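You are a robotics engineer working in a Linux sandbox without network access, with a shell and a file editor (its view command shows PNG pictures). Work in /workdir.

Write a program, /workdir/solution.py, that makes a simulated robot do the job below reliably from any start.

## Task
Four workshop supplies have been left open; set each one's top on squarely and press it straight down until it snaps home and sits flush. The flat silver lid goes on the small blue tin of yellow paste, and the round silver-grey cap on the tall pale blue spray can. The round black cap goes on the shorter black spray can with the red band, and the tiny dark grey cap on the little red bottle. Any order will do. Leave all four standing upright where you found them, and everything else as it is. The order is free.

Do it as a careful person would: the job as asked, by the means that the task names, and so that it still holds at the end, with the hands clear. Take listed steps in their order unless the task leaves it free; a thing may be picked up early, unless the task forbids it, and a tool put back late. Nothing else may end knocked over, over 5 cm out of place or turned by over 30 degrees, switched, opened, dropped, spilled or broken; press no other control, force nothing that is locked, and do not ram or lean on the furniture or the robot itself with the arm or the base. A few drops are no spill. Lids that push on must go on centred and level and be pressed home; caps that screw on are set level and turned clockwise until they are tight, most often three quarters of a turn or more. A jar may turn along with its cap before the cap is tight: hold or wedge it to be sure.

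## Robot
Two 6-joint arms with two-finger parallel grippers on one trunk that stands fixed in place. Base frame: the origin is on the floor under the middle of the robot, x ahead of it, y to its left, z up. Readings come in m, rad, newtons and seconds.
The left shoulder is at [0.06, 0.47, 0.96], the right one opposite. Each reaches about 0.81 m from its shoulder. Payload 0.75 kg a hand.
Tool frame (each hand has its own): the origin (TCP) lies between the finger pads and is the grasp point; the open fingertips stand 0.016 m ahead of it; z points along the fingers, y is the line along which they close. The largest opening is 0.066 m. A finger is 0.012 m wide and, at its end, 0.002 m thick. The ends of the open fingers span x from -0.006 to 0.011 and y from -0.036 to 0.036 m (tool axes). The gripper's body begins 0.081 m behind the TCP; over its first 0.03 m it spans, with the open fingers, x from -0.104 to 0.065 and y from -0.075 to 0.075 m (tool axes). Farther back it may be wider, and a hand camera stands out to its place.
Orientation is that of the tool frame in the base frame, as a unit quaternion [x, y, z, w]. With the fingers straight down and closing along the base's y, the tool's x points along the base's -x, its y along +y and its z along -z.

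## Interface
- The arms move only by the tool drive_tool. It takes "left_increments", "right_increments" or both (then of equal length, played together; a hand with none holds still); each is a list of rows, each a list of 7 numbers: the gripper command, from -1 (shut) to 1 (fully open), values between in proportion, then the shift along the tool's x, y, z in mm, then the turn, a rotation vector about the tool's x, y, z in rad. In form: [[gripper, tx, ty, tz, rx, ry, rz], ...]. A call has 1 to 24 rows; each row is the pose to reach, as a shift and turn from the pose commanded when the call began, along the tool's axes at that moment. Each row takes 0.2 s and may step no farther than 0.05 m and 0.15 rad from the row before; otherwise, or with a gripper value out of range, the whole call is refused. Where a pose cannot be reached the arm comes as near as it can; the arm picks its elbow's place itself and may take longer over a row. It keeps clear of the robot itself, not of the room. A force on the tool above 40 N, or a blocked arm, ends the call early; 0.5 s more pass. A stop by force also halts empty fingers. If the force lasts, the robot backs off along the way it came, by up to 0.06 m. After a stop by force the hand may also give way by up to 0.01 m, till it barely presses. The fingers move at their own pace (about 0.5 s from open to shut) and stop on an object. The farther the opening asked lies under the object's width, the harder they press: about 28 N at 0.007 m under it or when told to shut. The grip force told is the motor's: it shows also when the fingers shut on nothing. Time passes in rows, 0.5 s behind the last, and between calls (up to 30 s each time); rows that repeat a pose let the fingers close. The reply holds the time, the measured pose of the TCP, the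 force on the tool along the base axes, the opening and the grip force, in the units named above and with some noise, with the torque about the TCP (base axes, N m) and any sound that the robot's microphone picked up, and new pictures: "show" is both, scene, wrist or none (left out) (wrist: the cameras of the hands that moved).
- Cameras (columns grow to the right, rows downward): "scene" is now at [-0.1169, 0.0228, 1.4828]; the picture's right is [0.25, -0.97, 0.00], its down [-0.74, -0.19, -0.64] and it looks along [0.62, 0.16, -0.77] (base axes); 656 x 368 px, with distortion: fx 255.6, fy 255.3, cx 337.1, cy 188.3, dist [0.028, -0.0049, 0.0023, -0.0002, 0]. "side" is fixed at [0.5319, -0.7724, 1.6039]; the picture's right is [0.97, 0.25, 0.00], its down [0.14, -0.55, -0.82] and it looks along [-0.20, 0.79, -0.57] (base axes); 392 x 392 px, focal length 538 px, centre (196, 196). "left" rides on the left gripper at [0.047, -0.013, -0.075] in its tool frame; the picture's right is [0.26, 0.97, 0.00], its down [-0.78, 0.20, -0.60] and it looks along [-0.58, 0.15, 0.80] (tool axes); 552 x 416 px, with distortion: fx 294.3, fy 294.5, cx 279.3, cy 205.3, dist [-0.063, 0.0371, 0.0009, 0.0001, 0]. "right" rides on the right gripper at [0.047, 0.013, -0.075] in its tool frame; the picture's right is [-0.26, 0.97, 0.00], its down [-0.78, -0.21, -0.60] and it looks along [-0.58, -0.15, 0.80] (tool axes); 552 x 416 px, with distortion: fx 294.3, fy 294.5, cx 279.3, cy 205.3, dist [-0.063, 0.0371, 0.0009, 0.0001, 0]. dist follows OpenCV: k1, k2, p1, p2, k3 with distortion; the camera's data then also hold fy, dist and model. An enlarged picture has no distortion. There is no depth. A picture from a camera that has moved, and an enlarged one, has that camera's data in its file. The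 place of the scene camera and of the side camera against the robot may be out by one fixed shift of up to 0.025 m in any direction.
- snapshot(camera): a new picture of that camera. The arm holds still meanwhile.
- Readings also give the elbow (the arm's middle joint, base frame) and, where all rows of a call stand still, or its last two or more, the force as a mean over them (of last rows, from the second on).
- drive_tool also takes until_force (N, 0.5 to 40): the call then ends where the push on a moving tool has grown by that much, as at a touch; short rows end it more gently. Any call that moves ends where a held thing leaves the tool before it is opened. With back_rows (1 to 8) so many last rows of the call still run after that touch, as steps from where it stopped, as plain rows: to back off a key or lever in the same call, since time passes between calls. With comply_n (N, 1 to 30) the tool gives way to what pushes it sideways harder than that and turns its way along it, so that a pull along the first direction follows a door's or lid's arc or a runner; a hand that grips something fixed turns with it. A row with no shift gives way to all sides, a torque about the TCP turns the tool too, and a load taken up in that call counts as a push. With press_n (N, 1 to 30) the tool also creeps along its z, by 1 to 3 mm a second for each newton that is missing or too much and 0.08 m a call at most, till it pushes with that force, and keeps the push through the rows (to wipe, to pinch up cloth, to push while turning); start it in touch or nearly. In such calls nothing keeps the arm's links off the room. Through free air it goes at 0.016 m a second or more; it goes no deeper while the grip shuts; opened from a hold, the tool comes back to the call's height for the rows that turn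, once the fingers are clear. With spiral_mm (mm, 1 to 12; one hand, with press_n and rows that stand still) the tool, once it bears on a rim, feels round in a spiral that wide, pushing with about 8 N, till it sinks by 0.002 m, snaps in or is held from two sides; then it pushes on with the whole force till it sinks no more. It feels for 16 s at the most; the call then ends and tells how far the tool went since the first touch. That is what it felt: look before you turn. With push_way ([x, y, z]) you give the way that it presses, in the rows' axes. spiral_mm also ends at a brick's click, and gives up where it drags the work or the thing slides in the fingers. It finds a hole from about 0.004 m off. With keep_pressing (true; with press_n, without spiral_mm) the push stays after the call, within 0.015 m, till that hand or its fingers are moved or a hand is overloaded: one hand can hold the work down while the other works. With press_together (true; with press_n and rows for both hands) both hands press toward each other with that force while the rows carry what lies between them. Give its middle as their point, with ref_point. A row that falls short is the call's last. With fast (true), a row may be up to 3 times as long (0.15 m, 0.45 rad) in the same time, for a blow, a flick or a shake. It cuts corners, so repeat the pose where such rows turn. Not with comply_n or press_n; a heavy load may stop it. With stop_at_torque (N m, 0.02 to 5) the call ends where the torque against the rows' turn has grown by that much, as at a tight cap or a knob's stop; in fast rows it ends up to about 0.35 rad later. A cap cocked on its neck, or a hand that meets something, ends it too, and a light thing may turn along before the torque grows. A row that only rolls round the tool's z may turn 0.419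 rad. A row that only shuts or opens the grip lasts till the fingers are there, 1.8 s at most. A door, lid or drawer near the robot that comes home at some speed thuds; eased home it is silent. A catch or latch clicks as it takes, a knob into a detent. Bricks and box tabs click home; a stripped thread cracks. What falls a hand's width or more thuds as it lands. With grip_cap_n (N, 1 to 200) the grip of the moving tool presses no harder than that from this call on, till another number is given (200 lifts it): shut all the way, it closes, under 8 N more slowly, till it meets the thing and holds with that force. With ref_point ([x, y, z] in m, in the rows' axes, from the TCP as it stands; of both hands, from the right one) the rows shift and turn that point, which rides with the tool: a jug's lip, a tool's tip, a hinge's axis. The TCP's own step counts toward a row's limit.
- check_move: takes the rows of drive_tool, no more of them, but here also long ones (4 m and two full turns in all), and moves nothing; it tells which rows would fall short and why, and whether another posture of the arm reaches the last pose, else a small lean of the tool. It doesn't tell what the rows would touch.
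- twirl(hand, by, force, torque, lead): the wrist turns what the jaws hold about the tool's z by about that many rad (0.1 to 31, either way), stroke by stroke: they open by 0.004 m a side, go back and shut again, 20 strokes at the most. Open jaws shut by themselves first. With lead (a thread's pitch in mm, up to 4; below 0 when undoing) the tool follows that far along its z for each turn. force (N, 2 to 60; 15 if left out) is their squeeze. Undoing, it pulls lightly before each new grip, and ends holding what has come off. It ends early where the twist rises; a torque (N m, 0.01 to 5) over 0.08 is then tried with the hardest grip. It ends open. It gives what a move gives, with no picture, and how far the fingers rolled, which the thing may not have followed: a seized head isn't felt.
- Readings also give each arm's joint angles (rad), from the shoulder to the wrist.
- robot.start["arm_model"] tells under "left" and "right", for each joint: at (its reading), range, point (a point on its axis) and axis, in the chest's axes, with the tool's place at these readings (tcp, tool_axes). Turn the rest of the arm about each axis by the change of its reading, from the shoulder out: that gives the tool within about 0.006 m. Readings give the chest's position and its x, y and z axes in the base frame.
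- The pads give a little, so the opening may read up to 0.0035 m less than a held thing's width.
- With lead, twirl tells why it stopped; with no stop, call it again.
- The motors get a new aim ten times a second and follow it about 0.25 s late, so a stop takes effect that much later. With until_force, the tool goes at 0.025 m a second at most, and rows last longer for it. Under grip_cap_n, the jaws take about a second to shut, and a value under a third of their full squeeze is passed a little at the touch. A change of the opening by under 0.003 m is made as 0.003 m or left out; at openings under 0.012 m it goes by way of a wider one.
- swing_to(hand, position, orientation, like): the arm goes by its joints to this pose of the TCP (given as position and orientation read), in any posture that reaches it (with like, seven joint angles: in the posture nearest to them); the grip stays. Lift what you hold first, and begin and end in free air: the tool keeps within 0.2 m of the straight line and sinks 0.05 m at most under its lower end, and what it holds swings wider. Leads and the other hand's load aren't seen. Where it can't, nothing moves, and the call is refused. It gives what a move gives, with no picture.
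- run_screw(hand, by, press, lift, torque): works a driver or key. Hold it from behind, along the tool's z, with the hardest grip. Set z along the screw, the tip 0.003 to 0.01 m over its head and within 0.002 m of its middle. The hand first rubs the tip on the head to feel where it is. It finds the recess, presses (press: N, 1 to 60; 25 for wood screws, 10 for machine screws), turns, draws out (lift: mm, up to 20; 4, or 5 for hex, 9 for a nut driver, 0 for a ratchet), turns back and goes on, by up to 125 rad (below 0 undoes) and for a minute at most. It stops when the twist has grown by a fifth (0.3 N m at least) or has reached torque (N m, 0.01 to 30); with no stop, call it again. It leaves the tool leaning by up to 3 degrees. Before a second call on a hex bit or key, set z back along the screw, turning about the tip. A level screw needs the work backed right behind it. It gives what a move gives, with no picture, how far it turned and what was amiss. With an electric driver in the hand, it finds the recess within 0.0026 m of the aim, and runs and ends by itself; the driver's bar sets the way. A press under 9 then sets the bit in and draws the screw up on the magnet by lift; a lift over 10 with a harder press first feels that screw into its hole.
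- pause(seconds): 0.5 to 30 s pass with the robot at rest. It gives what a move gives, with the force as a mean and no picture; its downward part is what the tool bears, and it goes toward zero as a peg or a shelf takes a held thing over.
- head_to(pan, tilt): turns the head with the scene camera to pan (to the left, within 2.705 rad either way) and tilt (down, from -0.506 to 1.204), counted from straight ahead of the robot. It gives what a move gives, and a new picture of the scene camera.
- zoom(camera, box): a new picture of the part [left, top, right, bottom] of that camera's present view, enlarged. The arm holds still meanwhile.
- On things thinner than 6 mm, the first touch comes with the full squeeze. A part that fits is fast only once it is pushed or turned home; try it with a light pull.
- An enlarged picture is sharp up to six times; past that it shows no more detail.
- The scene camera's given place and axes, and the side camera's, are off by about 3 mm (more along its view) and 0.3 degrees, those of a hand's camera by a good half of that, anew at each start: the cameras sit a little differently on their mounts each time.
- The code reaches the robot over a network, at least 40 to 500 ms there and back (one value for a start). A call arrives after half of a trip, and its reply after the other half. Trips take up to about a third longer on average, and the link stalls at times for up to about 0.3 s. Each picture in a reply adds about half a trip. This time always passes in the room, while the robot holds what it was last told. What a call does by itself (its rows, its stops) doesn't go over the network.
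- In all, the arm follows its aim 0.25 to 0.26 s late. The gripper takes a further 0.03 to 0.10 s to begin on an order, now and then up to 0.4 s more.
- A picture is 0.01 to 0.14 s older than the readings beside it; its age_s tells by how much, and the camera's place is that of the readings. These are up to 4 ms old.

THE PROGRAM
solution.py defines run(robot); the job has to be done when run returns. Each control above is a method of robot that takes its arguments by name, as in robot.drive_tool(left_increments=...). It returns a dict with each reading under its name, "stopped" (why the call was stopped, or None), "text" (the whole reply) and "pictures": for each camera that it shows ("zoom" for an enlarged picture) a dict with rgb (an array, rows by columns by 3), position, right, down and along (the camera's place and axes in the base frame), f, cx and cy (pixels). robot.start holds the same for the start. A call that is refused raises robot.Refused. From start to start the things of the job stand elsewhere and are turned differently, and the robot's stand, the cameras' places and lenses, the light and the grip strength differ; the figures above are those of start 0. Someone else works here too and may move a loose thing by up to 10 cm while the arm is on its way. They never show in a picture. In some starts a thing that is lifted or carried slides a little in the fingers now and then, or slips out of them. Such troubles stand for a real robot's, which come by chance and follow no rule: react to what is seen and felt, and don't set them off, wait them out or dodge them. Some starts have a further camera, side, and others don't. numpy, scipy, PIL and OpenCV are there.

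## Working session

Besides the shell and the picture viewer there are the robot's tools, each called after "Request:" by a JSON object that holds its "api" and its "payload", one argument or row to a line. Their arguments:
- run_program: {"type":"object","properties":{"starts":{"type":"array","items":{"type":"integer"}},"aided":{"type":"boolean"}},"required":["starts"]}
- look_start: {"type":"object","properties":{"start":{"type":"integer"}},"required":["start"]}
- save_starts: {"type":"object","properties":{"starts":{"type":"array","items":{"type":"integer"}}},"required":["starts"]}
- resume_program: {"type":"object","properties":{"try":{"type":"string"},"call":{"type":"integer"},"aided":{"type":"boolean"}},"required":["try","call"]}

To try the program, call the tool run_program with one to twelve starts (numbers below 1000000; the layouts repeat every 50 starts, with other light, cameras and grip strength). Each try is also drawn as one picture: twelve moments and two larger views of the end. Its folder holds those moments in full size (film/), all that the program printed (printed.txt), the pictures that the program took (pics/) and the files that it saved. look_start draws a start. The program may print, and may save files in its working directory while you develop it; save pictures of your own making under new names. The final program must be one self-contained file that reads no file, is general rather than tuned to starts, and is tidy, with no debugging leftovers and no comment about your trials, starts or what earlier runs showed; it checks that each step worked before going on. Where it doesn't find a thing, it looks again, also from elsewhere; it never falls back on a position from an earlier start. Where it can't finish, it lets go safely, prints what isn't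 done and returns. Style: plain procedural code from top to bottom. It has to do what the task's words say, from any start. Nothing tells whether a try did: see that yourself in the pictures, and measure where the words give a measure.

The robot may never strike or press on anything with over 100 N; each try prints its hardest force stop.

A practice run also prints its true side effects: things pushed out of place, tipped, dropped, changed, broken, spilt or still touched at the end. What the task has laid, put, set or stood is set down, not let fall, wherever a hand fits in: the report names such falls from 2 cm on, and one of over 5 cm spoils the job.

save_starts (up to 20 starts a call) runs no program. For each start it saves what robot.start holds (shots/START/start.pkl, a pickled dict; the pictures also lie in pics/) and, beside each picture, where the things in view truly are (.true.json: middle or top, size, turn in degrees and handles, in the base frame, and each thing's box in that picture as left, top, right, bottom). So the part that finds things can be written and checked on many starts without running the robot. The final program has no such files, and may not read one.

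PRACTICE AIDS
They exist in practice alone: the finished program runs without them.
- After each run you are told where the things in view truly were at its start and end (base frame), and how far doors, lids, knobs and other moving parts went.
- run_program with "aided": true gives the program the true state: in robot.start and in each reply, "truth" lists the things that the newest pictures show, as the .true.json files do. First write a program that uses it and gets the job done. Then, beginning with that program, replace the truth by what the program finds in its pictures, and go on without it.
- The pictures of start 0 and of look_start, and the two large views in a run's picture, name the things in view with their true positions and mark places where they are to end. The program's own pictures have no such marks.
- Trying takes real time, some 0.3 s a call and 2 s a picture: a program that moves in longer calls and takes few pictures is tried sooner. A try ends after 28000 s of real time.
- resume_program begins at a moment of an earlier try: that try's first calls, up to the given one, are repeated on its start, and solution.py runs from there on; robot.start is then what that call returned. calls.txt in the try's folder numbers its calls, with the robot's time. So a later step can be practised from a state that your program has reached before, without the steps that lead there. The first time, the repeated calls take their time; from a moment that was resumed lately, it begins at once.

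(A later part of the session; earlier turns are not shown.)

```bash
cd /workdir && cat src/p5_motion.py src/p6_plan.py
```

```text
# ---------------------------------------------------------------- moving the arms

FULL_GAP = 0.066
TRAIL = np.array([0.002, 0.0, 0.005, 0.0025, 0.003, 0.0015])  # rad by which friction holds each joint back
SHOULDER_TRAIL = 0.0055  # the same for a rising shoulder, for each N m that it bears
SLACK = np.array([0, 1.0, 0, 0, 0, 0])  # the ways at which the command lies on the joints
REVERSING_COST = np.array([2.0, 4.0, 2.0, 1.0, 1.0, 1.0])


class Trouble(Exception):
    """A step did not work."""


def listen(job, reply):
    """A snap means that the top in work has gone home."""
    if job.top and "snap" in (reply.get("heard") or ""):
        job.top.done = True
    if reply.get("heard") or reply.get("stopped"): log('   EVENT', reply.get("time_s"), reply.get("heard"), reply.get("stopped"))  #dev
    return reply


def note(job, reply):
    """Take in the readings of a reply."""
    for arm in job.arms.values():
        arm.read = pose(Rotation.from_quat(reply[arm.name + "_orientation"]).as_matrix(), reply[arm.name + "_position"])
        arm.q = inverse(arm, arm.read)
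        arm.gap = reply[arm.name + "_finger_gap"]
        arm.force = np.array(reply.get(arm.name + "_mean force", reply[arm.name + "_force"]))
    job.reply = reply  #dev
    return listen(job, reply)


def trail(arm, q, way):
    """How far the command lies from joints that last moved the given way."""
    lead = TRAIL * way
    lead[1] = SHOULDER_TRAIL * weight_torques(arm, q)[1] * (way[1] - 1) / 2
    return lead


def play(job, arm, aims, **options):
    """Send commanded joint angles as rows; returns the last reply, or raises Trouble where the robot stops them."""
    for first in range(0, len(aims), 24):
        batch = aims[first:first + 24]
        steps = inv(forward(arm, arm.aim)) @ np.array([forward(arm, aim) for aim in batch])
        rows = np.c_[np.full(len(batch), 2 * arm.opening / FULL_GAP - 1), steps[:, :3, 3] / MM, turn_vector(steps[:, :3, :3])]
        reply = note(job, job.robot.drive_tool(**{arm.name + "_increments": rows.tolist()}, **options))
        arm.aim = batch[-1]
        if reply["stopped"]:
            arm.aim, arm.way = arm.q, SLACK
            raise Trouble("the %s arm was stopped: %s" % (arm.name, reply["stopped"]))
    return reply


def spaced(arm, first, last, pace):
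    """Rows from one command to another, none longer than pace (m) or turning too fast."""
    _, _, axes, tips = links(arm, np.linspace(first, last, 21))
    turns = norm(turn_vector(axes[1:] @ np.swapaxes(axes[:-1], 1, 2)), axis=1)
    count = 20 * max(norm(np.diff(tips, axis=0), axis=1).max() / pace, turns.max() / 0.1)
    return list(np.linspace(first, last, int(max(count, np.abs(last - first).max() / 0.15)) + 2)[1:])


def travel(job, arm, path, pace=0.025):
    """Move through joint angles, taking up each joint's friction first where it turns round."""
    aims, q = [arm.aim], arm.q
    for goal in path:
        way = np.where(np.abs(goal - q) > 1e-6, np.sign(goal - q), arm.way)
        if np.any(way != arm.way):
            aims += spaced(arm, aims[-1], aims[-1] + trail(arm, q, way) - trail(arm, q, arm.way), 0.04)
        aims += spaced(arm, aims[-1], aims[-1] + goal - q + trail(arm, goal, way) - trail(arm, q, way), pace)
        q, arm.way = goal, way
    play(job, arm, aims[1:] + aims[-1:])


def set_fingers(job, arm, opening, force=200):
    arm.opening = min(opening, FULL_GAP)
    play(job, arm, [arm.aim] * 8, grip_cap_n=force)


def correction(job, arm, tool, tolerance):
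    """The joint changes worth making toward a tool frame; friction makes small ones unsure, so few are used."""
    goal = joints_for(job, arm, tool)
    weighted = jacobian(arm, goal) / tolerance[:, None]
    miss, best, least = weighted @ (goal - arm.q), None, np.inf
    for used in itertools.product((False, True), repeat=6):
        used, change = np.array(used), np.zeros(6)
        change[used] = np.linalg.lstsq(weighted[:, used], miss, rcond=None)[0]
        cost = (np.sum((weighted @ change - miss) ** 2) + np.sum((change - goal + arm.q) ** 2) / 0.03 ** 2
                + np.where(change * arm.way < 0, REVERSING_COST, 0.5) @ used)
        if cost < least:
            best, least = change, cost
    return best


def settle(job, arm, tool, tolerance, tries=8):
    """Bring the tool to a frame close by, to within about the tolerance on each of the six axes."""
    for _ in range(tries):
        change = correction(job, arm, tool, tolerance)
        if not change.any():
            break
        q0, w0, l0 = arm.q, arm.way, arm.aim - arm.q  #dev
        travel(job, arm, [arm.q + change], 0.006)
        MOVES.write(' '.join('%.5f' % x for x in np.r_[arm.name == 'left', q0, w0, l0, change, arm.q - q0, arm.aim - arm.q]) + '\n'); MOVES.flush()  #dev


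def hand_frame(place, heading, pitch, roll=0.0):
    """A tool frame whose fingers lean from straight down by pitch toward heading, with the camera behind."""
    return pose(turn(UP * heading) @ turn((0, np.pi - pitch, 0)) @ turn((roll, 0, 0)), place)


def parked(arm):
    return inverse(arm, hand_frame((0.28, arm.shoulder[1], 1.2), 0, 0))


# ---------------------------------------------------------------- taking pictures

SURVEY_FOCUS = 1400.0  # px
# Places, headings, pitches and rolls from which the left hand looks at the bench, well above the cans.
VIEWS = ((0.40, 0.36, 1.17, -0.9, -0.1, 0.0), (0.48, 0.42, 1.17, -0.1, 0.1, 0.4), (0.32, 0.38, 1.16, -0.2, -0.1, -0.4),
         (0.46, 0.30, 1.18, -1.5, 0.6, 0.0), (0.36, 0.10, 1.18, -0.3, 0.5, 0.0))


def tagged(picture, arm):
    """The picture with its centre counted from the middle of the first pixel, and the state of its arm."""
    state = dict(q=arm.q, read=arm.read, gap=arm.gap) if arm else {}
    return dict(picture, cx=picture["cx"] - 0.5, cy=picture["cy"] - 0.5, arm=arm, **state)


def enlarged(job, picture, middle, factor):
    size = np.array(picture["rgb"].shape[1::-1])
    half = size / factor / 2
    middle = np.clip(middle, half, size - half)
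    box = np.round(np.r_[middle - half, middle + half]).astype(int).tolist()
    camera = picture["arm"].name if picture["arm"] else "scene"
    return tagged(listen(job, job.robot.zoom(camera=camera, box=box))["pictures"]["zoom"], picture["arm"])


def take_survey(job):
    """One sharp picture of the whole work area from the head."""
    picture = tagged(note(job, job.robot.head_to(pan=0.0, tilt=0.75))["pictures"]["scene"], None)
    camera = given_camera(picture)
    return stitched([enlarged(job, picture, project(picture, camera, placed(camera, np.array([u, v, 1]))), SURVEY_FOCUS / picture["f"])
                     for v in (0.09, -0.16) for u in (-0.66, -0.22, 0.22, 0.66)])


def hand_picture(job, arm):
    """A new picture from a hand's camera, which also refines the calibration."""
    picture = tagged(play(job, arm, [arm.aim], show="wrist")["pictures"][arm.name], arm)
    picture["calibrated"] = calibrate(job, picture)
    return picture


def viewpoints(arm):
    side = np.sign(arm.shoulder[1])
    return [inverse(arm, hand_frame((x, side * y, z), side * heading, pitch, side * roll)) for x, y, z, heading, pitch, roll in VIEWS]


def calibrate_arm(job, arm):
    """Show the bench to a hand's camera in several postures; the arm is ready for work if it is recognised."""
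    good = 0
    for q in viewpoints(arm):
        travel(job, arm, [q])
        picture = hand_picture(job, arm)
        seat_camera(job, picture)
        good += picture["calibrated"]
    log('  calibrated', good)  #dev
    travel(job, arm, [parked(arm)])
    arm.ready = good >= 2


# ---------------------------------------------------------------- planning

WORK_AREA = np.array([(0.3, -0.6), (0.8, 0.6)])
ALL_TURNS = np.arange(72) * np.pi / 36
CLUTTER = (0.63, 0.66, 0.76, 0.86), (0, 0.035, 0.045, 0.45)  # how high other things rise toward the back of the bench


def block(xs, ys, zs):
    """Points on the faces of a box given in mm, at most 14 mm apart."""
    steps = [np.linspace(low, high, int((high - low) / 14) + 2) for low, high in (xs, ys, zs)]
    points = np.stack(np.meshgrid(*steps), -1).reshape(-1, 3)
    return points[np.any((points == points.min(0)) | (points == points.max(0)), 1)] * MM


FINGER_POINTS = np.vstack([block((back, front), (0, thick), (z, z)) for z, back, front, thick in (
    (15.8, -2, 10, 2), (4, -6, 12, 7), (-10, -11, 15, 13), (-25, -16, 18, 20), (-40, -21, 21, 25), (-57, -26, 28, 27))])
PALM_POINTS = np.vstack([block((-30, 25), (-75, 75), (-100, -78)), block((40, 65), (-25, 25), (-100, -80)),
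                         block((-40, 20), (-30, 30), (-145, -100)), block((-115, -60), (-22, 22), (-140, -95))])
LIMB_RADII = np.array([32, 30, 30, 30, 28, 24, 20, 20, 20, 20, 28, 38, 38]) * MM  # from the hand to the elbow
TIP = np.array([(-1.2, 0, 15.8), (9.3, 0, 15.8)]) * MM
CAMERA_CORNER = np.array([65, 0, -80]) * MM


def clearance(job, arm, q, opening, beside=(), load=None):
    """How far the arm stays from the bench and the things, for each row of joint readings.

    The load is a top with its frame in the hand. It and the fingers may touch the things beside them, and the bench."""
    errors = job.errors[arm.errors]
    elbow, wrist, axes, tip = links(arm, bent(arm, errors, q))
    fingers = np.vstack([(FINGER_POINTS + (0, opening / 2, 0)) * (1, side, 1) for side in (-1, 1)])
    if load:
        fingers = np.vstack([fingers, placed(load[1], load[0].skin)])
    points = np.vstack([fingers, PALM_POINTS]) @ np.swapaxes(axes, 1, 2) + tip[:, None]
    limbs = [wrist + 0.04 * axes[..., 2]] + [wrist + share * (elbow - wrist) for share in np.linspace(0, 1, len(LIMB_RADII) - 1)]
    points = np.concatenate([points, np.stack(limbs, 1)], 1) + errors[15:18]
    x, y, z = points.transpose(2, 0, 1).astype(np.float32, order="C")
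    least = z - BENCH - np.interp(x, *CLUTTER).astype(np.float32)
    if beside:
        least[:, :len(fingers)] = 1
    for thing in job.things.values():
        if thing.frame is not None and not (load and thing is load[0]):
            first = len(fingers) if any(thing is other for other in beside) else 0
            place = thing.frame[:3, 3].tolist()
            away = np.sqrt((x[:, first:] - place[0]) ** 2 + (y[:, first:] - place[1]) ** 2)
            for radius, height in thing.bulk.tolist() if away.min() < 0.12 else ():
                out, over = away - radius, z[:, first:] - (place[2] + height)
                gap = np.sqrt(np.maximum(out, 0) ** 2 + np.maximum(over, 0) ** 2) + np.minimum(np.maximum(out, over), 0)
                least[:, first:] = np.minimum(least[:, first:], gap)
    least[:, -len(limbs):] -= LIMB_RADII
    return least.min(1)


def awkwardness(arm, q):
    """A cost for postures near the end of the arm's reach, a straight wrist or a joint's limit."""
    margin = np.minimum(q - arm.limits[:, 0], arm.limits[:, 1] - q).min(-1)
    elbow, wrist = q[..., 2] - arm.bend, q[..., 4]
    cost = (np.maximum(0.2 / np.maximum(elbow - 0.15, 0.01) ** 2 - 0.5, 0) + 8 * np.maximum(0.55 - wrist, 0) ** 2
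            + 10 * np.maximum(0.3 - margin, 0) ** 2 + 0.1 * q[..., 3] ** 2)
    return np.where((elbow < 0.2) | (wrist < 0.2) | (margin < 0.07), np.inf, cost)


def grip_frame(top, pitch, pushing=False):
    """The tool in the top's axes when its fingertips, leaning by pitch, grip the top or push on its middle."""
    axes = hand_frame((0, 0, 0), 0, pitch)
    tips = placed(axes, TIP)
    lowest = tips[tips[:, 2].argmin()]
    if pushing:
        return shifted(axes, UP * top.height - lowest - (tips.mean(0) - lowest) * (1, 0, 0) * np.exp(-pitch / (8 * DEG)))
    contact = lowest + (tips.mean(0) - lowest) * np.cos(pitch) ** 2
    rise = max(top.tip_height - lowest[2], top.soft * (9 * MM - placed(axes, CAMERA_CORNER)[2]))
    return shifted(axes, (2 * MM * np.sin(pitch) - contact[0], 0, min(rise, top.height - 8 * MM * top.soft - lowest[2])))


def opening_for(top):
    return min(top.width + 14 * MM, FULL_GAP)


def heading_costs(job, arm, top, grip, spot, turns, heights, load):
    """What it costs the hand to come straight down on a frame, for each turn of the top against that frame."""
    q = joints_for(job, arm, [[raised(spot, height, turned) @ grip for height in heights] for turned in turns])
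    costs = awkwardness(arm, q).max(1) + np.abs(q[:, 0, 3] - q[:, -1, 3])
    possible = np.isfinite(costs)
    if possible.any():
        beside = (top, top.base) if heights[0] or spot[2, 3] > BENCH + 3 * MM else (top,)
        room = clearance(job, arm, q[possible].reshape(-1, 6), opening_for(top), beside, load).reshape(-1, len(heights)).min(1)
        costs[possible] += np.where(room < 3 * MM, np.inf, np.maximum(25 * MM - room, 0) ** 2 / (10 * MM) ** 2)
    return costs


def best_heading(job, arm, top, grip, spot, heights, load=None, any_way=False):
    turns = ALL_TURNS if any_way or top.yaws == 1 else np.array([0, np.pi])
    costs = heading_costs(job, arm, top, grip, spot, turns, heights, load)
    return costs.min(), turns[costs.argmin()]


def rolls(top):
    """The angles about its long side at which the hand may meet a top over its base, each with its cost."""
    angles = (0, -7, 7, -11, 11, -15, 15) if top.yaws > 1 else (0,)
    return [(angle * DEG, 2 * bool(angle) + (angle / 10) ** 2) for angle in angles]


def plan_setting(job, arm, top, grip):
    """The best way to bring a gripped top down on its base: (cost, turn against the base, roll).

    Where the hand cannot bring the lid down level, it lays it on with one long edge first."""
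    best = np.inf, 0.0, 0.0
    for roll, cost in rolls(top):
        if cost < best[0]:
            more, turned = best_heading(job, arm, top, hinged(roll, -np.sign(roll) * top.width / 2) @ grip, top.base.frame,
                                        (top.seat, top.base.height + top.hover), (top, inv(grip)))
            best = min(best, (cost + more, turned, roll))
    return best


def plan_grip(job, top, taking=True, setting=True, pushing=False):
    """The best hand, grip and heading for taking a top, for setting it on, for both, or for pushing it home.

    After a failed try the costs are shuffled a little, so that another way gets its turn."""
    best = SimpleNamespace(cost=np.inf, setting=setting, pushing=pushing)
    flat = top.yaws > 1 and not pushing
    offsets = np.array((0, -12, 12, -24, 24)[:1 if not flat else 3 if setting else 5]) * MM
    pitches = np.arange(*(6, 73) if not flat else (-21, 46) if setting else (-36, 55), 3) * DEG
    arms = [arm for arm in job.arms.values() if arm.ready]
    for (roll, cost), offset, arm, pitch in itertools.product(rolls(top) if flat and top.level else [(0, 0)], offsets, arms, pitches):
        grip = hinged(roll, np.sign(roll) * top.width / 2) @ shifted(grip_frame(top, pitch, pushing), (offset, 0, 0))
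        cost += 2 * (pitch - top.pitch) ** 2 + (pitch < 0) + abs(offset) / (8 * MM) + job.random.uniform(0, min(top.failures, 2))
        turned = 0.0
        if cost < best.cost and taking:
            more, turned = best_heading(job, arm, top, grip, top.frame, (0, top.height + 8 * MM), any_way=pushing)
            cost += 0.6 * more
        if cost < best.cost and setting:
            cost += plan_setting(job, arm, top, grip)[0]
        if cost < best.cost:
            vars(best).update(cost=cost, arm=arm, grip=grip, turned=turned)
            best.text = '%s%s p%3.0f r%3.0f h%4.0f c%4.1f' % (arm.name[0], '%3.0f' % (offset / MM), pitch / DEG, roll / DEG, ((turned + yaw_of(top.frame)) / DEG + 180) % 360 - 180, cost)  #dev
    return best


def plan_step(job, top):
    """What to do next with a top: push it home, set it on, or first move it to a better place."""
    if top.level and not top.pushed:
        push = plan_grip(job, top, setting=False, pushing=True)
        if np.isfinite(push.cost):
            return push
    direct = plan_grip(job, top)
    if direct.cost > 3:
        move = plan_grip(job, top, setting=False)
        move.cost += plan_grip(job, top, taking=False).cost + 3 + 2 * top.tries
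        if move.cost < direct.cost:
            return move
    return direct


def free_spot(job, arm, top):
    """A frame on bare bench at which a held top can be set down, and from which it is best taken to its base."""
    others = [thing for thing in job.things.values() if thing is not top and thing.frame is not None]
    ideal, best, least = plan_grip(job, top, taking=False), None, np.inf
    for place in itertools.product(np.arange(bench_front(job) + 0.045, 0.58, 0.025), np.arange(*WORK_AREA[:, 1], 0.03)):
        if (is_bare(job, place + ring(0, 1, 1, 1)[:, :2] * np.tile([0.015, 0.035], 16)[:, None]).mean() > 0.9
                and all(norm(thing.frame[:2, 3] - place) > thing.bulk[0, 0] + 50 * MM for thing in others)):
            heights, load = (0, top.height + 8 * MM), (top, top.in_hand)
            costs = heading_costs(job, arm, top, inv(top.in_hand), standing(*place), ALL_TURNS, heights, load) + 5 * norm(top.frame[:2, 3] - place)
            if costs.min() < least and np.isfinite(ideal.cost):
                again = np.minimum(heading_costs(job, ideal.arm, top, ideal.grip, standing(*place), ALL_TURNS, heights, load), 30)
                costs += np.minimum(again, np.roll(again, len(again) // 2)) if top.yaws > 1 else again.min()
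            if costs.min() < least:
                best, least = standing(*place, ALL_TURNS[costs.argmin()]), costs.min()
    return best


def waypoints(job, arm, goal, count):
    """Postures at random about both ends of a way and between them, most of them raised, with a load level."""
    shares = np.clip(job.random.uniform(-0.5, 1.5, (count, 1)), 0, 1)
    plain = arm.q + shares * (goal - arm.q)
    frames = np.array([upright(forward(arm, q) @ arm.held.in_hand) @ inv(arm.held.in_hand) if arm.held else forward(arm, q) for q in plain])
    sizes = job.random.uniform(0.01, 0.2, (count, 1))
    frames[:, :3, 3] += sizes * job.random.normal((-0.2, 0, 0.4), 0.5, (count, 3)) * np.where(job.random.random((count, 3)) < 0.3, 0, 1)
    q = inverse(arm, frames, 0.45)
    q[:, [3, 5]] = np.where(np.abs(q - plain) < 2, q, plain)[:, [3, 5]]
    return np.clip(q, *(arm.limits + (0.07, -0.07)).T)


def route(job, arm, goal):
    """Joint angles that lead to the goal well clear of everything, with a load kept level, over the bench and at the goal's height."""
    load = arm.held and (arm.held, arm.held.in_hand)
    opening, ends, barred = arm.gap if load else arm.opening, np.array([arm.q, goal]), 1e5
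    end_room, end_tips, front = clearance(job, arm, ends, opening, load=load), links(arm, ends)[3], bench_front(job)

    def tolls(q):
        room, (_, _, axes, tips) = clearance(job, arm, q, opening, load=load), links(arm, q)
        away = norm(tips[:, None] - end_tips, axis=-1)
        needed = np.minimum(np.minimum(np.maximum(end_room, 0) + 0.05 * away, end_room + 0.4 * away).min(1) - 2 * MM, 8 * MM)
        toll = 1 + (np.maximum(35 * MM - room, 0) / (10 * MM)) ** 2 + 2 * np.minimum(awkwardness(arm, q), 50) + barred * (room < needed)
        if load:
            toll += np.abs(tips[:, 2] - end_tips[1, 2]) / 0.015 + 8 * (tips[:, 0] < front + 0.02) + 30 * (1 - axes[:, 2] @ load[1][:3, 2])
        return toll

    def apart(first, last):
        return norm(links(arm, first)[3] - links(arm, last)[3], axis=-1) + 0.05 * norm(first - last, axis=-1)

    for count in (120, 360):
        nodes = np.vstack([ends, waypoints(job, arm, goal, count)])
        at_nodes = tolls(nodes)
        nodes, at_nodes = nodes[at_nodes < barred], at_nodes[at_nodes < barred]
        costs = apart(nodes[:, None], nodes[None]) * np.sqrt(np.outer(at_nodes, at_nodes)) + 0.05
        checked, best, least = set(), None, barred / 1000
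        while len(checked) < 3 * count:
            before, path = dijkstra(costs, indices=0, return_predecessors=True)[1], [1]
            while path[0]:
                path.insert(0, before[path[0]])
            legs = list(zip(path, path[1:]))
            fresh = set(legs) - checked
            for a, b in fresh:
                q = np.linspace(nodes[a], nodes[b], int(np.abs(nodes[b] - nodes[a]).max() / 0.025) + 3)
                costs[a, b] = costs[b, a] = (apart(q[1:], q[:-1]).sum() + 0.01) * tolls(q).mean() + 0.05
            checked |= fresh
            total = sum(costs[leg] for leg in legs)
            if total < least:
                best, least = nodes[path[1:]], total
            if not fresh:
                break
        if best is not None:
            job.dbg = '%.2f n%d legs%d' % (least, len(checked), len(best))  #dev
            return best
    raise Trouble("the %s arm finds no clear way" % arm.name)
```

```bash
cd /workdir && cat src/p7_hand.py
```

```text
# ---------------------------------------------------------------- close work

PAD_GIVE = 0.4 * MM
CARRYING_GRIP = 8  # N; a harder grip squashes the thin caps
HELD_SPREAD = np.array([2 * MM, 1 * MM, 2 * MM, 1.5 * DEG, 4 * DEG, 1.5 * DEG])
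SWELL_SPREAD = np.array([0.008, 0.015])
CLOSE_SPREAD = np.array([5 * MM, 5 * MM, 1 * MM, 0.3 * DEG, 0.3 * DEG, 5 * DEG])
ROUGH = np.array([1.2 * MM] * 3 + [1 * DEG] * 3)
CENTRING = np.array([0.5 * MM, 0.5 * MM, 1.2 * MM] + [0.6 * DEG] * 3)
LOWERING = np.array([1.2 * MM, 1.2 * MM, 0.4 * MM] + [1.2 * DEG] * 3)
PRESSING = np.array([0.5 * MM, 0.5 * MM, 0.4 * MM] + [0.7 * DEG] * 3)


def corners(thing):
    return placed(thing.frame, np.vstack([part.points for part in parts_at(thing, thing.frame)]))


def close_up(job, picture, points):
    """The part of a hand's picture that shows the points, enlarged where that pays."""
    pixels = np.clip(project(picture, true_camera(job, picture), points), 0, picture["rgb"].shape[1::-1])
    low, high = pixels.min(0), pixels.max(0)
    factor = min(np.min(picture["rgb"].shape[1::-1] / (high - low + 30)), 3)
    return enlarged(job, picture, (low + high) / 2, factor) if factor > 1.3 else picture


def locate(job, picture, thing, reach=0.0):
    """Refine the place of a standing thing, which may be off by reach; returns the share of edges that agree."""
    frame = thing.frame if leans(thing.frame) else standing(*thing.frame[:2, 3], yaw_of(thing.frame), thing.level)
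    if reach:
        shifts = grid(reach, 1 * MM, (1, 1, 0))
        scores = scan(job, picture, thing, frame, shifts, blockers_of(job, picture, thing))
        frame = shifted(frame, shifts[np.argmax(scores - 3 * norm(shifts, axis=1))])
    frame, support = fit_standing(job, picture, thing, frame, CLOSE_SPREAD)
    job.dbg = '%.2f' % support, mmdeg(difference(frame, thing.frame))  #dev
    if support > 0.4:
        thing.frame = frame
    return support


def fit_held(job, picture, top, in_hand):
    """How the top sits in the fingers, starting from a guess: (share of edges that agree, frame in the hand, swell)."""
    tool = picture_tool(picture, job.errors)
    swell = np.array([min((picture["gap"] + PAD_GIVE) / top.width - 1, 0) * top.soft, 0])

    def moved(change):
        return tool @ nudged(np.eye(4), change[:6]) @ in_hand @ swelling(top, swell + change[6:])

    change, support = fit(job, picture, top, moved, np.r_[HELD_SPREAD, SWELL_SPREAD * (top.soft or 0.01)], (12, 8, 5, 3, 2, 1.5, 1.5))
    return support, nudged(np.eye(4), change[:6]) @ in_hand, swell + change[6:]


def slid_guesses(job, picture, top):
    """The likeliest frames in the hand for a top that may have slid or swung between the fingers."""
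    tool, shifts, guesses = picture_tool(picture, job.errors), grid(14 * MM, 1 * MM, (1, 0, 1)), []
    for swing in np.arange(-30, 31, 10) * DEG:
        in_hand = shifted(pose(turn((0, swing, 0)), (0, 0, 0)) @ shifted(top.in_hand, -TIP.mean(0)), TIP.mean(0))
        frame = tool @ in_hand @ swelling(top, top.swell)
        scores = scan(job, picture, top, frame, shifts @ tool[:3, :3].T, blockers_of(job, picture, top))
        guesses.append((scores.max(), shifted(in_hand, shifts[scores.argmax()])))
    return [in_hand for _, in_hand in sorted(guesses, key=lambda guess: -guess[0])[:3]]


def holds(arm):
    return arm.held is not None and 0.75 * arm.held.width < arm.gap < arm.held.width + 4 * MM


def look_at_top(job, arm, top, reach=0.0):
    picture = hand_picture(job, arm)
    if reach:
        locate(job, picture, top, reach)
    close = close_up(job, picture, corners(top))
    support = locate(job, close, top)
    log(' look', draw(job, close, [top]), int(picture['calibrated']), *job.dbg, top.frame[:3, 3] / MM, tru(job, top.name))  #dev
    if support < 0.5:
        top.disproved.append(top.frame[:3, 3])
        raise Trouble("the %s is not where it was" % top.name)


def look_at_held(job, arm, top, reach=0.0):
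    """Measure how the top sits in the fingers and, given a reach, where its base stands; returns how well the base shows."""
    picture = hand_picture(job, arm)
    if not holds(arm):
        log(' lost', draw(job, picture, []), arm.gap / MM, tru(job, top.name))  #dev
        raise Trouble("the %s is not in the fingers" % top.name)
    top.frame = true_tool(job, arm) @ top.in_hand
    points = corners(top)
    if reach:
        below = corners(top.base)
        points = np.vstack([points, below[below[:, 2] > BENCH + top.seat - 45 * MM]])
    close = close_up(job, picture, points)
    support, in_hand, swell = fit_held(job, close, top, top.in_hand)
    s0 = support  #dev
    if support < 0.9 * top.support:
        others = [fit_held(job, close, top, guess) for guess in slid_guesses(job, picture, top)]
        support, in_hand, swell = max([(support + 0.03, in_hand, swell)] + others, key=lambda found: found[0])
    slip = mmdeg(difference(in_hand, top.in_hand)); job.dbg = ()  #dev
    if support < 0.45:
        log(' unseen', draw(job, picture, [top]), s0, support, arm.gap / MM, tru(job, top.name))  #dev
        raise Trouble("the %s cannot be made out in the fingers" % top.name)
    top.support, top.in_hand, top.swell, top.frame = support, in_hand, swell, true_tool(job, arm) @ in_hand
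    seen = locate(job, close, top.base, reach) if reach else 0.0
    log(' held', draw(job, close, [top, top.base] if reach else [top]), int(picture['calibrated']), s0, support, 'slip', slip, 'base', *job.dbg, 'REL', relative(top), 'sw', top.swell * 100, 'gap %.1f' % (arm.gap / MM), tru(job, top.name, top.base.name))  #dev
    return seen


def go(job, arm, goal):
    """Travel to a posture by a clear route, slowly at both of its ends."""
    vias = route(job, arm, goal)
    for k, via in enumerate(vias):
        if np.abs(via - arm.q).max() > 0.005:
            travel(job, arm, [via], 0.015 if k in (0, len(vias) - 1) else 0.025)


def slide(job, arm, tool, pace=0.008):
    """Move the tool along a straight line to a frame."""
    here = true_tool(job, arm)
    change = difference(tool, here)
    shares = np.linspace(0, 1, int(norm(change[:3]) / 0.015) + 2)[1:]
    travel(job, arm, [joints_for(job, arm, nudged(here, change * share)) for share in shares], pace)


def rise(job, arm, height):
    slide(job, arm, shifted(true_tool(job, arm), UP * height))


def lowest_tip(tool, gap):
    return min(placed(tool, TIP + (0, side * gap / 2, 0))[:, 2].min() for side in (-1, 1))


def ease(job, arm):
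    """Take the push off whatever the hand bears on."""
    play(job, arm, [arm.q + trail(arm, arm.q, arm.way)] * 2)


def let_go(job, arm, top):
    arm.held, top.swell = None, np.zeros(2)
    set_fingers(job, arm, opening_for(top))
    rise(job, arm, top.height + 8 * MM)


def pick_up(job, top, plan):
    arm = plan.arm

    def over(height):
        return raised(top.frame, height, plan.turned) @ plan.grip

    arm.opening = opening_for(top)
    go(job, arm, joints_for(job, arm, over(top.height + 15 * MM)))
    log(' route', job.dbg)  #dev
    look_at_top(job, arm, top, 12 * MM)
    for height in (top.height - top.tip_height + 7 * MM, 4.5 * MM):
        slide(job, arm, over(height), 0.006)
        settle(job, arm, over(height), CENTRING)
        look_at_top(job, arm, top)
    settle(job, arm, over(2 * MM), CENTRING, 3)
    settle(job, arm, over(0), LOWERING, 3)
    log(' off', mmdeg(difference(true_tool(job, arm), over(0))), 'F', arm.force)  #dev
    set_fingers(job, arm, 0, CARRYING_GRIP if top.height > 6 * MM else 200)
    top.in_hand = inv(true_tool(job, arm)) @ raised(top.frame, 0, plan.turned)
    top.in_hand[1, 3] = inv(plan.grip)[1, 3]
    arm.held, top.support, top.carried, top.pushed, top.disproved = top, 0.75, True, False, []
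    look_at_held(job, arm, top)
    rise(job, arm, top.base.height + top.hover - top.level if top.level else 22 * MM)
    top.level = 0.0
    look_at_held(job, arm, top)


def lower_to(job, arm, top, spot):
    """Bring a held top straight down on the bench at a frame and leave it there."""
    tool = spot @ inv(top.in_hand)
    for height in (8 * MM, 1 * MM):
        slide(job, arm, shifted(tool, UP * (height + max(BENCH + 1 * MM - lowest_tip(tool, arm.gap), 0))), 0.005)
    top.frame, top.level = spot, 0.0
    let_go(job, arm, top)


def put_down(job, arm, top):
    spot = free_spot(job, arm, top)
    if spot is None:
        raise Trouble("there is no room to set the %s down" % top.name)
    go(job, arm, joints_for(job, arm, shifted(spot, UP * 20 * MM) @ inv(top.in_hand)))
    log(' route', job.dbg, 'spot', spot[:3, 3] / MM, yaw_of(spot) / DEG)  #dev
    look_at_held(job, arm, top)
    lower_to(job, arm, top, spot)


def height_in(job, arm, over):
    """The height for which over(height) is where the tool stands."""
    return true_tool(job, arm)[2, 3] - over(0)[2, 3]


def press(job, arm, top, over):
    """Push straight down in small steps, keeping the top centred and level, until it snaps home or will not."""
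    for _ in range(30):
        height = height_in(job, arm, over)
        log('   step', relative(top, true_tool(job, arm) @ top.in_hand), 'F', arm.force, 'lead', (arm.aim - arm.q) / MM, 'gap %.1f' % (arm.gap / MM))  #dev
        if (top.done or height < top.seat - 5 * MM or arm.force[2] > 30
                or lowest_tip(true_tool(job, arm), arm.gap) < BENCH + top.shoulder + 0.5 * MM):
            break
        travel(job, arm, [arm.q + correction(job, arm, over(height - 1.5 * MM), PRESSING)], 0.003)
    ease(job, arm)


def check_base(job, arm, top):
    """Make sure that the base still stands under the held top, by the hand's camera or else by the head's.

    A base that neither shows is trusted where it has been found afresh at the same place, or is low and wholly hidden."""
    base = top.base
    expected, support = base.frame[:3, 3], look_at_held(job, arm, top, 4 * MM)
    if support < 0.65 and (support or base.height > 20 * MM):
        seen = find(job, take_survey(job), base)
        log(' head', job.found[-1], base.frame[:3, 3] / MM)  #dev
        if norm(base.frame[:3, 3] - expected) > 8 * MM:
            raise Trouble("the %s has been moved" % base.name)
        if not seen and (base.doubted is None or norm(base.doubted - expected) > 8 * MM):
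            base.doubted = expected
            raise Trouble("the %s does not show" % base.name)


def put_on(job, arm, top):
    base = top.base
    cost, turned, roll = plan_setting(job, arm, top, inv(top.in_hand))
    log(' setting c%.1f h%.0f r%.0f' % (cost, (turned + yaw_of(base.frame)) / DEG, roll / DEG))  #dev

    def over(height):
        return upright(base.frame, height, turned) @ hinged(roll, -np.sign(roll) * top.width / 2) @ inv(top.in_hand)

    def come_to(height):
        settle(job, arm, over(height_in(job, arm, over) - 1 * MM), ROUGH, 2)
        slide(job, arm, over(height), 0.005)
        settle(job, arm, over(height), CENTRING)

    go(job, arm, joints_for(job, arm, over(base.height + top.hover + 6 * MM)))
    log(' route', job.dbg)  #dev
    check_base(job, arm, top)
    for height in np.arange(base.height + top.hover, top.seat + 10 * MM, -12 * MM):
        come_to(height)
        look_at_held(job, arm, top, 2 * MM)
    if roll:
        come_to(top.seat + 2.5 * MM)
        log(' lay', relative(top, true_tool(job, arm) @ top.in_hand))  #dev
    for _ in range(0 if roll else 2):
        if not top.done:
            come_to(top.seat + 7 * MM)
            set_fingers(job, arm, 0)
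            look_at_held(job, arm, top, 2 * MM)
            settle(job, arm, over(top.seat + 6 * MM), CENTRING)
            press(job, arm, top, over)
    if not top.done and top.soft and height_in(job, arm, over) < top.seat - 5 * MM:
        raise Trouble("nothing bears the %s" % top.name)
    top.level, top.frame = top.seat, upright(base.frame, top.seat)
    let_go(job, arm, top)
    log(' end', draw(job, hand_picture(job, arm), [top, base]), top.done, tru(job, top.name, base.name))  #dev


def push_home(job, top, plan):
    """Press a top that lies loose on its base with the shut fingertips, if it lies centred."""
    arm, turned = plan.arm, yaw_of(top.frame) + plan.turned - yaw_of(top.base.frame)

    def over(height):
        return upright(top.base.frame, height, turned) @ plan.grip

    arm.opening, top.pushed = opening_for(top), True
    go(job, arm, joints_for(job, arm, over(top.seat + 25 * MM)))
    look_at_top(job, arm, top, 8 * MM)
    log(' lies', relative(top))  #dev
    if norm(top.frame[:2, 3] - top.base.frame[:2, 3]) > 3 * MM and np.isfinite(plan_step(job, top).cost):
        raise Trouble("the %s lies off centre" % top.name)
    top.in_hand = inv(plan.grip)  #dev
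    set_fingers(job, arm, 0)
    slide(job, arm, over(top.seat + 7 * MM), 0.005)
    settle(job, arm, over(top.seat + 7 * MM), CENTRING)
    press(job, arm, top, over)
    rise(job, arm, 25 * MM)
    log(' pushed', draw(job, hand_picture(job, arm), [top, top.base]), top.done, tru(job, top.name, top.base.name))  #dev
```

```bash
cd /workdir && cat src/p8_main.py; cat dev_log.py; cat mk.py; cat ed.py
```

```text
# ---------------------------------------------------------------- the job

MOST_TRIES = 12  # steps spent on each top


def find(job, picture, thing):
    """Look for a thing where it was and all over the bench; True if it shows.

    A top that has been carried may also lie on its base, and the lid may lean on whatever it fell beside."""
    def around(frame, reach):
        return frame[:2, 3] - reach, frame[:2, 3] + reach

    def try_out(low, high, level, favour, *tilts):
        frame, score = search(job, picture, thing, np.maximum(low, (bench_front(job) - 5 * MM, -1)), high, level, *tilts)
        unmoved = score and thing.frame is not None and norm(frame[:3, 3] - thing.frame[:3, 3]) < 4 * MM
        job.found.append('%s%s:%.2f' % (thing.name[:3] + thing.name[-2:] if favour == level == 0 else '', '^' * (level > 0) + '/' * len(tilts), score))  #dev
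        if score > thing.least_score * (0.7 if unmoved else 1):
            finds.append((score + favour, frame, level))

    finds = []
    try_out(*WORK_AREA, 0.0, 0.0)
    if thing.frame is not None:
        try_out(*around(thing.frame, 5 * MM), thing.level, 0.03 + 0.1 * bool(thing.level))
    if thing.carried:
        try_out(*around(thing.base.frame, (110 if thing.done else 33) * MM), thing.seat, 0.1)
    for prop in job.things.values() if thing.carried and thing.prints and not thing.done else ():
        if (prop is not thing and prop.frame is not None and not prop.level and norm(prop.frame[:2, 3] - thing.frame[:2, 3]) < 0.15
                and all(score < 0.88 + 0.1 * bool(level) for score, _, level in finds)):
            try_out(*around(prop.frame, prop.bulk[0, 0] + 30 * MM), 0.0, -0.03, LEANINGS)
    if finds:
        _, thing.frame, thing.level = max(finds, key=lambda found: found[0])
    if finds and thing.carried:
        thing.done &= thing.level > 0
        if thing.done:
            thing.base.frame = standing(*thing.frame[:2, 3], yaw_of(thing.frame if thing.yaws > 1 else thing.base.frame))
    job.found.append('|' if finds else '!|')  #dev
    return bool(finds)


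def find_things(job):
    """Bring the places of all things up to date; for what the head does not see, the hands look from all sides."""
    picture, held = take_survey(job), [arm.held for arm in job.arms.values() if arm.held]
    job.found = []  #dev
    for thing in sorted(job.things.values(), key=lambda thing: not thing.carried):
        covered = any(top.base is thing and top.level for top in job.tops)
        leant_on = any(top.base is thing and top.carried and top.seen and leans(top.frame) for top in job.tops)
        thing.seen = covered or any(thing is top for top in held) or find(job, picture, thing) or leant_on
    log('FOUND', draw(job, picture, [t for t in job.things.values() if t.frame is not None]), *job.found)  #dev
    sought = [thing for top in job.tops if not top.done for thing in (top, top.base) if not thing.seen and thing.searches < 2]
    for arm in job.arms.values():
        for q in viewpoints(arm) if arm.ready and not held else ():
            if not all(thing.seen for thing in sought):
                go(job, arm, q)
                picture = hand_picture(job, arm)
                picture = stitched([enlarged(job, picture, corner, 1.9) for corner in itertools.product((0, 1e4), repeat=2)])
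                job.found = []  #dev
                for thing in sought:
                    thing.seen = thing.seen or find(job, picture, thing)
                log('SOUGHT', draw(job, picture, [t for t in job.things.values() if t.frame is not None]), *job.found)  #dev
        park(job, arm)
    for thing in sought:
        thing.searches += not (thing.seen or held)


def park(job, arm):
    if not arm.held and np.abs(arm.q - parked(arm)).max() > 0.1:
        go(job, arm, parked(arm))
    return True


def finish_carrying(job, arm, setting):
    """Set the held top on its base if that is wanted and can be done, else put it down."""
    top = arm.held
    if setting and (top.base.seen or top.base.doubted is None) and np.isfinite(plan_setting(job, arm, top, inv(top.in_hand))[0]):
        put_on(job, arm, top)
    else:
        put_down(job, arm, top)


def work_on(job):
    """Take the next step of the job; False if there is none left that can be taken."""
    for arm in job.arms.values():
        if arm.held:
            arm.held.tries += 1
            look_at_held(job, arm, arm.held)
            finish_carrying(job, arm, arm.held.tries < MOST_TRIES and arm.held.failures < 3)
            return True
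    best = None
    for top in job.tops:
        if top.seen and top.base.seen and not top.done and top.tries < MOST_TRIES and (best is None or best[1].cost > 15):
            plan = plan_step(job, top)
            if plan.cost < (best[1].cost if best else np.inf):
                best = top, plan
    if best is None:
        return False
    job.top, plan = best
    log('==', job.top.name, 'push' if plan.pushing else 'set' if plan.setting else 'move', plan.text, 't %.0f' % job.reply["time_s"])  #dev
    job.top.tries += 1
    if plan.pushing:
        push_home(job, job.top, plan)
    else:
        pick_up(job, job.top, plan)
        finish_carrying(job, plan.arm, plan.setting)
    return True


def recover(job, arm):
    """After a trouble: open the hand unless it carries its top, and rise clear."""
    top = arm.held
    if top and (top.done or not holds(arm)):
        top.level = top.seat * top.done
        top.frame = standing(*(true_tool(job, arm) @ top.in_hand)[:2, 3], yaw_of(top.frame), top.level)
        let_go(job, arm, top)
    elif top:
        rise(job, arm, np.clip(BENCH + top.base.height + top.hover - (true_tool(job, arm) @ top.in_hand)[2, 3], 5 * MM, 35 * MM))
    elif true_tool(job, arm)[2, 3] < BENCH + 0.23:
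        rise(job, arm, 35 * MM)


def leave(job, arm):
    """Put down what the hand still holds, straight below if there is no better place, and park."""
    if arm.held:
        attempt(job, put_down, arm, arm.held)
    if arm.held:
        frame = true_tool(job, arm) @ arm.held.in_hand
        lower_to(job, arm, arm.held, standing(*frame[:2, 3], yaw_of(frame)))
    park(job, arm)


def attempt(job, step, *arguments):
    """Take a step; if it goes wrong, say so, free the hands and return None."""
    try:
        return step(job, *arguments)
    except (Trouble, job.robot.Refused) as trouble:
        print("Trouble:", trouble)
        log('TROUBLE', trouble, job.reply["time_s"], [a.gap for a in job.arms.values()])  #dev
    if job.top:
        job.top.failures += 1
    for arm in job.arms.values():
        try:
            recover(job, arm)
        except (Trouble, job.robot.Refused) as trouble:
            print("Trouble:", trouble)
    return None


def prepare(job):
    """Park the arms, survey the bench and calibrate the cameras and the arms against it."""
    for arm in job.arms.values():
        travel(job, arm, [parked(arm)])
    job.survey = take_survey(job)
    mark_bare_bench(job, job.survey)
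    for arm in job.arms.values():
        calibrate_arm(job, arm)
    return any(arm.ready for arm in job.arms.values())


def run(robot):
    things = describe_things()
    job = SimpleNamespace(robot=robot, arms={hand: describe_arm(robot.start, hand) for hand in HANDS}, things=things,
                          tops=[things[name] for name in ("lid", "tiny cap", "black cap", "silver cap")], top=None,
                          errors=np.zeros(48), spread=np.diag(np.square(SCENE_SPREAD + 2 * ARM_SPREAD)),
                          random=np.random.default_rng(0))
    note(job, robot.start)
    for arm in job.arms.values():
        arm.aim = arm.q
        seat_camera(job, tagged(robot.start["pictures"][arm.name], arm))
    if attempt(job, prepare) or attempt(job, prepare):
        for _ in range(len(job.tops) * (MOST_TRIES + 1)):
            attempt(job, find_things)
            if attempt(job, work_on) is False:
                break
            for arm in job.arms.values():
                any(attempt(job, park, arm) for _ in range(4))
        for arm in job.arms.values():
            attempt(job, leave, arm)
    for top in job.tops:
        print("The %s is %s the %s." % (top.name, "fast on" if top.done else "NOT fast on", top.base.name))
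    log('END', [top.done for top in job.tops], job.reply["time_s"], time.process_time())  #dev
import pickle, time
np.set_printoptions(precision=1,suppress=True,linewidth=200)
LOG=open('log.txt','w'); MOVES=open('moves.txt','w')
def log(*a): LOG.write(' '.join(('%.2f'%x if isinstance(x,float) else str(x)) for x in a)+'\n'); LOG.flush()
NAMES={'flux tin':'tin','zinc spray can':'blue can','glue activator can':'black can','threadlock bottle':'bottle','zinc spray can cap':'silver cap','glue activator can cap':'black cap','flux tin lid':'lid','threadlock cap':'tiny cap'}
def true_things(reply):
    t=reply.get('truth') or []
    if isinstance(t,dict): t=t.get('things',t)
    return {NAMES.get(x['name'],x['name']):x for x in t}
def tru(job,*names):
    t=true_things(job.reply)
    return ' '.join('%s:%s t%s y%s'%(n[:9],(np.array(t[n]['centre'])*1000).round().astype(int),t[n].get('tilt'),t[n].get('yaw')) for n in names if n in t)
def mmdeg(d): return np.r_[d[:3]/MM,d[3:]/DEG]
NPIC=[0]
def draw(job,p,things,tag=''):
    cam=true_camera(job,p); im=np.ascontiguousarray(p['rgb'][:,:,::-1]); im=(255*(im/255.)**.75).astype(np.uint8)
    for th in things:
        fr=th.frame@swelling(th,th.swell); pts,n=outline(p,cam,parts_at(th,fr),fr,blockers_of(job,p,th),160); px=project(p,cam,placed(fr,pts))
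        if not len(px): continue
        d,cl=nearest_edges(p,px,n,1.5)
        for (u,v),g in zip(px,cl*np.exp(-.5*(d/1.2)**2)): cv2.circle(im,(int(u*16),int(v*16)),16,(0,int(255*g),int(255*(1-g))),-1,cv2.LINE_AA,4)
    if im.shape[1]>1000: im=cv2.resize(im,None,fx=.6,fy=.6,interpolation=cv2.INTER_AREA)
    NPIC[0]+=1; cv2.putText(im,'%d %s'%(NPIC[0],tag),(4,16),0,.5,(0,255,255),1); cv2.imwrite('d%03d.jpg'%NPIC[0],im)
    q={k:v for k,v in p.items() if k not in('edges','tints','arm','covered')}; q['arm']=p['arm'].name if p['arm'] else None
    pickle.dump(dict(picture=q,errors=job.errors,frames={n:t.frame for n,t in job.things.items()},names=[t.name for t in things],truth=true_things(job.reply),tag=tag,mounts={h:a.mount for h,a in job.arms.items()},level={n:t.level for n,t in job.things.items()},swell={n:t.swell for n,t in job.things.items()},in_hand={n:getattr(t,'in_hand',None) for n,t in job.things.items()}),open('d%03d.pkl'%NPIC[0],'wb'))
    return NPIC[0]

def sounds(job):
    return {k:v for k,v in job.reply.items() if not k.startswith(('left','right','chest','head')) and k not in('text','pictures','truth','time_s','stopped')}

def relative(top,f=None):
    f=top.frame if f is None else f; b=top.base.frame; h=(inv(b)@f)[2,3]
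    return np.r_[(f[:3,3]-placed(b,UP*h))[:2]/MM,h/MM,(f[:2,2]-b[:2,2])/DEG,((yaw_of(f)-yaw_of(b))/DEG+90)%180-90 if top.yaws>1 else 0]
import glob,sys
def source(dev=False):
    s=''.join(open(f).read() for f in sorted(glob.glob('/workdir/src/p*.py')))
    return s if dev else ''.join(l for l in s.splitlines(True) if not l.rstrip().endswith('#dev'))
if __name__=='__main__':
    s=source(len(sys.argv)>1)
    for f in sys.argv[1:]: s+='\n\n'+open(f).read()
    open('/workdir/solution.py','w').write(s)
    compile(s,'solution.py','exec')
def edit(f,*pairs):
    f='/workdir/src/'+f if '/' not in f and f[0]=='p' and f[1].isdigit() else f
    s=open(f).read()
    for a,b in pairs:
        if isinstance(a,tuple):
            i=s.index(a[0]); j=s.index(a[1],i) if a[1] else len(s); s=s[:i]+b+s[j:]
        else:
            assert a in s,(f,a); s=s.replace(a,b)
    open(f,'w').write(s)
```

```bash
cd /workdir && cat probe5.py; ls -d */ | head -80; ls runs 2>/dev/null | tail -30
```

```text
def run(robot):
    job = resumed(robot)
    r = robot.snapshot(camera="left"); job.reply = dict(job.reply, truth=r.get("truth"))
    t = true_things(r)
    print({k: (v['centre'], v['tilt'], v['yaw']) for k, v in t.items() if 'black' in k})
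    r = robot.snapshot(camera="scene"); t = true_things(r)
    print({k: (v['centre'], v['tilt'], v['yaw']) for k, v in t.items() if 'black' in k})
    print(robot.start['left_position'], robot.start['left_finger_gap'])
__pycache__/
pics/
runs/
shots/
src/
src_017/
src_020/
start0/
v/
018_start61
018_start65
018_start73
018_start9
019_start73
020_start73
021_start4
021_start5
021_start54
021_start65
021_start72
021_start9
022_start65
023_start65
024_start101
024_start102
024_start103
024_start107
025_start112
025_start113
025_start114
025_start116
025_start118
025_start119
025_start121
025_start125
025_start126
025_start127
025_start128
025_start129
```

```bash
cd /workdir && sed -n '295,316p' runs/025_start112/calls.txt | cut -c1-260; grep -n "black" runs/025_start112/log.txt | cut -c1-330 | tail -22
```

```text
295 478.6 s drive_tool
296 479.9 s drive_tool
297 481.1 s drive_tool
298 482.5 s drive_tool
299 483.7 s drive_tool
300 484.9 s drive_tool
301 486.1 s drive_tool
302 487.3 s drive_tool
303 488.5 s drive_tool
304 489.7 s drive_tool
305 490.9 s drive_tool
306 492.1 s drive_tool
307 493.3 s drive_tool
308 494.5 s drive_tool
309 497.1 s drive_tool
310 499.9 s drive_tool
311 500.9 s drive_tool
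312 506.8 s drive_tool
313 508.6 s drive_tool
314 511.0 s drive_tool
315 512.2 s head_to
316 512.7 s zoom
61:== black cap set l  0 p 42 r  0 h-125 c 0.1 t 341
63: look 23 1 0.82 [-0.1  0.2 -0.1  0.  -0.  -0. ] [396.   34.5 900.2] black cap:[400  36 919] t0 y-90.0
64: look 24 1 0.84 [ 0.   0.1 -0.2 -0.  -0.   0. ] [396.1  34.6 900.1] black cap:[400  36 919] t0 y-90.0
65: look 25 1 0.78 [ 0.1 -0.3 -0.1 -0.1  0.  -0. ] [396.3  34.3 900. ] black cap:[400  36 919] t0 y-90.0
67: held 26 1 0.79 0.79 slip [ 0.1  0.3 -0.4 -0.3 -0.3  0.4] base REL [-157.7  -77.6    0.3   -0.2    0.6    0. ] sw [-3.   0.3] gap 44.2 black cap:[400  35 919] t0 y-90.0 black can:[558 114 972] t0 y147.0
68: held 27 1 0.79 0.79 slip [ 0.1 -0.1 -0.1  0.1 -0.   0. ] base REL [-157.8  -77.    26.5   -0.8    0.9    0. ] sw [-3.2  0.6] gap 44.2 black cap:[400  36 945] t1 y-90.0 black can:[558 114 972] t0 y147.0
71: held 28 0 0.63 0.66 slip [ 0.2  0.1 -0.2 -0.1  0.1  0. ] base 0.58 [-2.3  0.3 -0.1  0.  -0.   0. ] REL [  2.9  -1.7 175.6  -0.1   0.5   0. ] sw [-3.1  0.2] gap 44.2 black cap:[ 562  111 1094] t1 y0.0 black can:[558 114 972] t0 y147.0
73: held 29 0 0.67 0.67 slip [-0.2 -0.2  0.1  0.2  0.2 -0. ] base 0.64 [-2.   0.2 -0.  -0.  -0.   0. ] REL [  3.3  -1.6 162.    1.    0.1   0. ] sw [-1.1 -0.2] gap 45.1 black cap:[ 563  112 1081] t1 y0.0 black can:[558 114 972] t0 y147.0
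74: held 30 0 0.66 0.66 slip [-0.   0.  -0.   0.  -0.  -0.1] base 0.83 [ 0.1 -0.3 -0.   0.   0.   0. ] REL [  0.2   0.7 158.5   0.1  -0.5   0. ] sw [-1.  -0.2] gap 45.1 black cap:[ 559  114 1077] t1 y1.0 black can:[558 114 972] t0 y147.0
75: held 31 0 0.69 0.69 slip [ 0.2 -0.1 -0.5 -0.  -0.1 -0. ] base 0.81 [ 0.2  0.  -0.1 -0.  -0.   0. ] REL [ -1.4   1.5 145.6  -0.    0.4   0. ] sw [-1.9 -0.6] gap 44.6 black cap:[ 559  114 1064] t0 y0.0 black can:[558 114 972] t0 y147.0
95: end 32 True black cap:[ 552  104 1058] t0 y-3.0 black can:[552 104 972] t0 y146.0
```

Request:
{"api": "resume_program", "payload": {
  "try": "025_start112",
  "call": 307,
  "aided": true
}}

```text
start 112: the program ran to its end; ended at 494 s after 2 calls; force stops 0; side effects: activator spray/cap is still touched; picture: runs/026_start112/film.png
truly, at the start (base frame, m): flux tin middle [0.42, -0.334, 0.908], turned -2.0 degrees; zinc spray can middle [0.561, -0.12, 0.988], turned -114.0 degrees; glue activator can middle [0.558, 0.114, 0.972], turned 147.0 degrees; threadlock bottle middle [0.457, 0.201, 0.925], turned 160.0 degrees; zinc spray can cap middle [0.4, -0.084, 0.919], turned -90.0 degrees; threadlock cap middle [0.4, 0.146, 0.907], turned -90.0 degrees; glue activator can cap middle [0.4, 0.036, 0.919], turned -90.0 degrees; zinc spray can button middle [0.561, -0.12, 1.086], slid to -0.0 (shut 0.0, open 0.003); flux tin lid middle [0.4, -0.204, 0.902], turned -90.0 degrees; glue activator can button middle [0.558, 0.114, 1.053], slid to -0.0 (shut 0.0, open 0.003)
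truly, at the end (base frame, m): flux tin middle [0.42, -0.334, 0.908], turned -2.0 degrees; zinc spray can middle [0.561, -0.12, 0.988], turned -114.0 degrees; glue activator can middle [0.559, 0.113, 0.972], turned 148.0 degrees; threadlock bottle middle [0.456, 0.2, 0.925], turned 160.0 degrees; glue activator can cap middle [0.56, 0.112, 1.059], turned 0.0 degrees; glue activator can button middle [0.56, 0.112, 1.053], slid to -0.0 (shut 0.0, open 0.003); threadlock cap middle [0.456, 0.2, 0.947], turned -98.0 degrees; steel bracket middle [0.68, 0.086, 0.917], turned -90.0 degrees; zinc spray can button middle [0.561, -0.12, 1.086], slid to -0.0 (shut 0.0, open 0.003); plywood sign middle [0.67, -0.04, 0.904], turned -90.0 degrees; zinc spray can cap middle [0.4, -0.084, 0.919], turned -90.0 degrees; sanding block middle [0.83, 0.17, 0.915], turned -85.0 degrees; flux tin lid middle [0.42, -0.334, 0.92], turned -2.0 degrees; sponge middle [0.8, 0.33, 0.916]; parts bin middle [0.9, -0.03, 0.962], turned -90.0 degrees; mug middle [0.96, 0.16, 0.947], turned -60.0 degrees
truly, parts that move: zinc spray can button slides from 0 (shut) to 3 (open) mm: -0 at the start, -0 to -0 on the way, -0 at the end; glue activator can button slides from 0 (shut) to 3 (open) mm: -0 at the start, -0 to -0 on the way, -0 at the end; desk fan vanes turns from 0 (shut) to 180 (open) degrees: 0 at the start, 0 to 0 on the way, 0 at the end; desk fan speed dial turns from 0 (shut) to 120 (open) degrees: 0 at the start, 0 to 0 on the way, 0 at the end; kitchen scale tare button slides from 0 (shut) to 2 (open) mm: -0 at the start, -0 to -0 on the way, -0 at the end; top side bench drawer slides from 0 (shut) to 420 (open) mm: -0 at the start, -0 to -0 on the way, -0 at the end; middle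 side bench drawer slides from 0 (shut) to 420 (open) mm: 0 at the start, 0 to 0 on the way, 0 at the end
{'black can': ([0.559, 0.113, 0.972], 1, 148.0), 'black cap': ([0.56, 0.112, 1.059], 1, 0.0)}
{'black can': ([0.559, 0.113, 0.972], 1, 148.0), 'black cap': ([0.56, 0.112, 1.059], 1, 0.0)}
[0.5525, 0.1105, 1.0813] 0.0446
```

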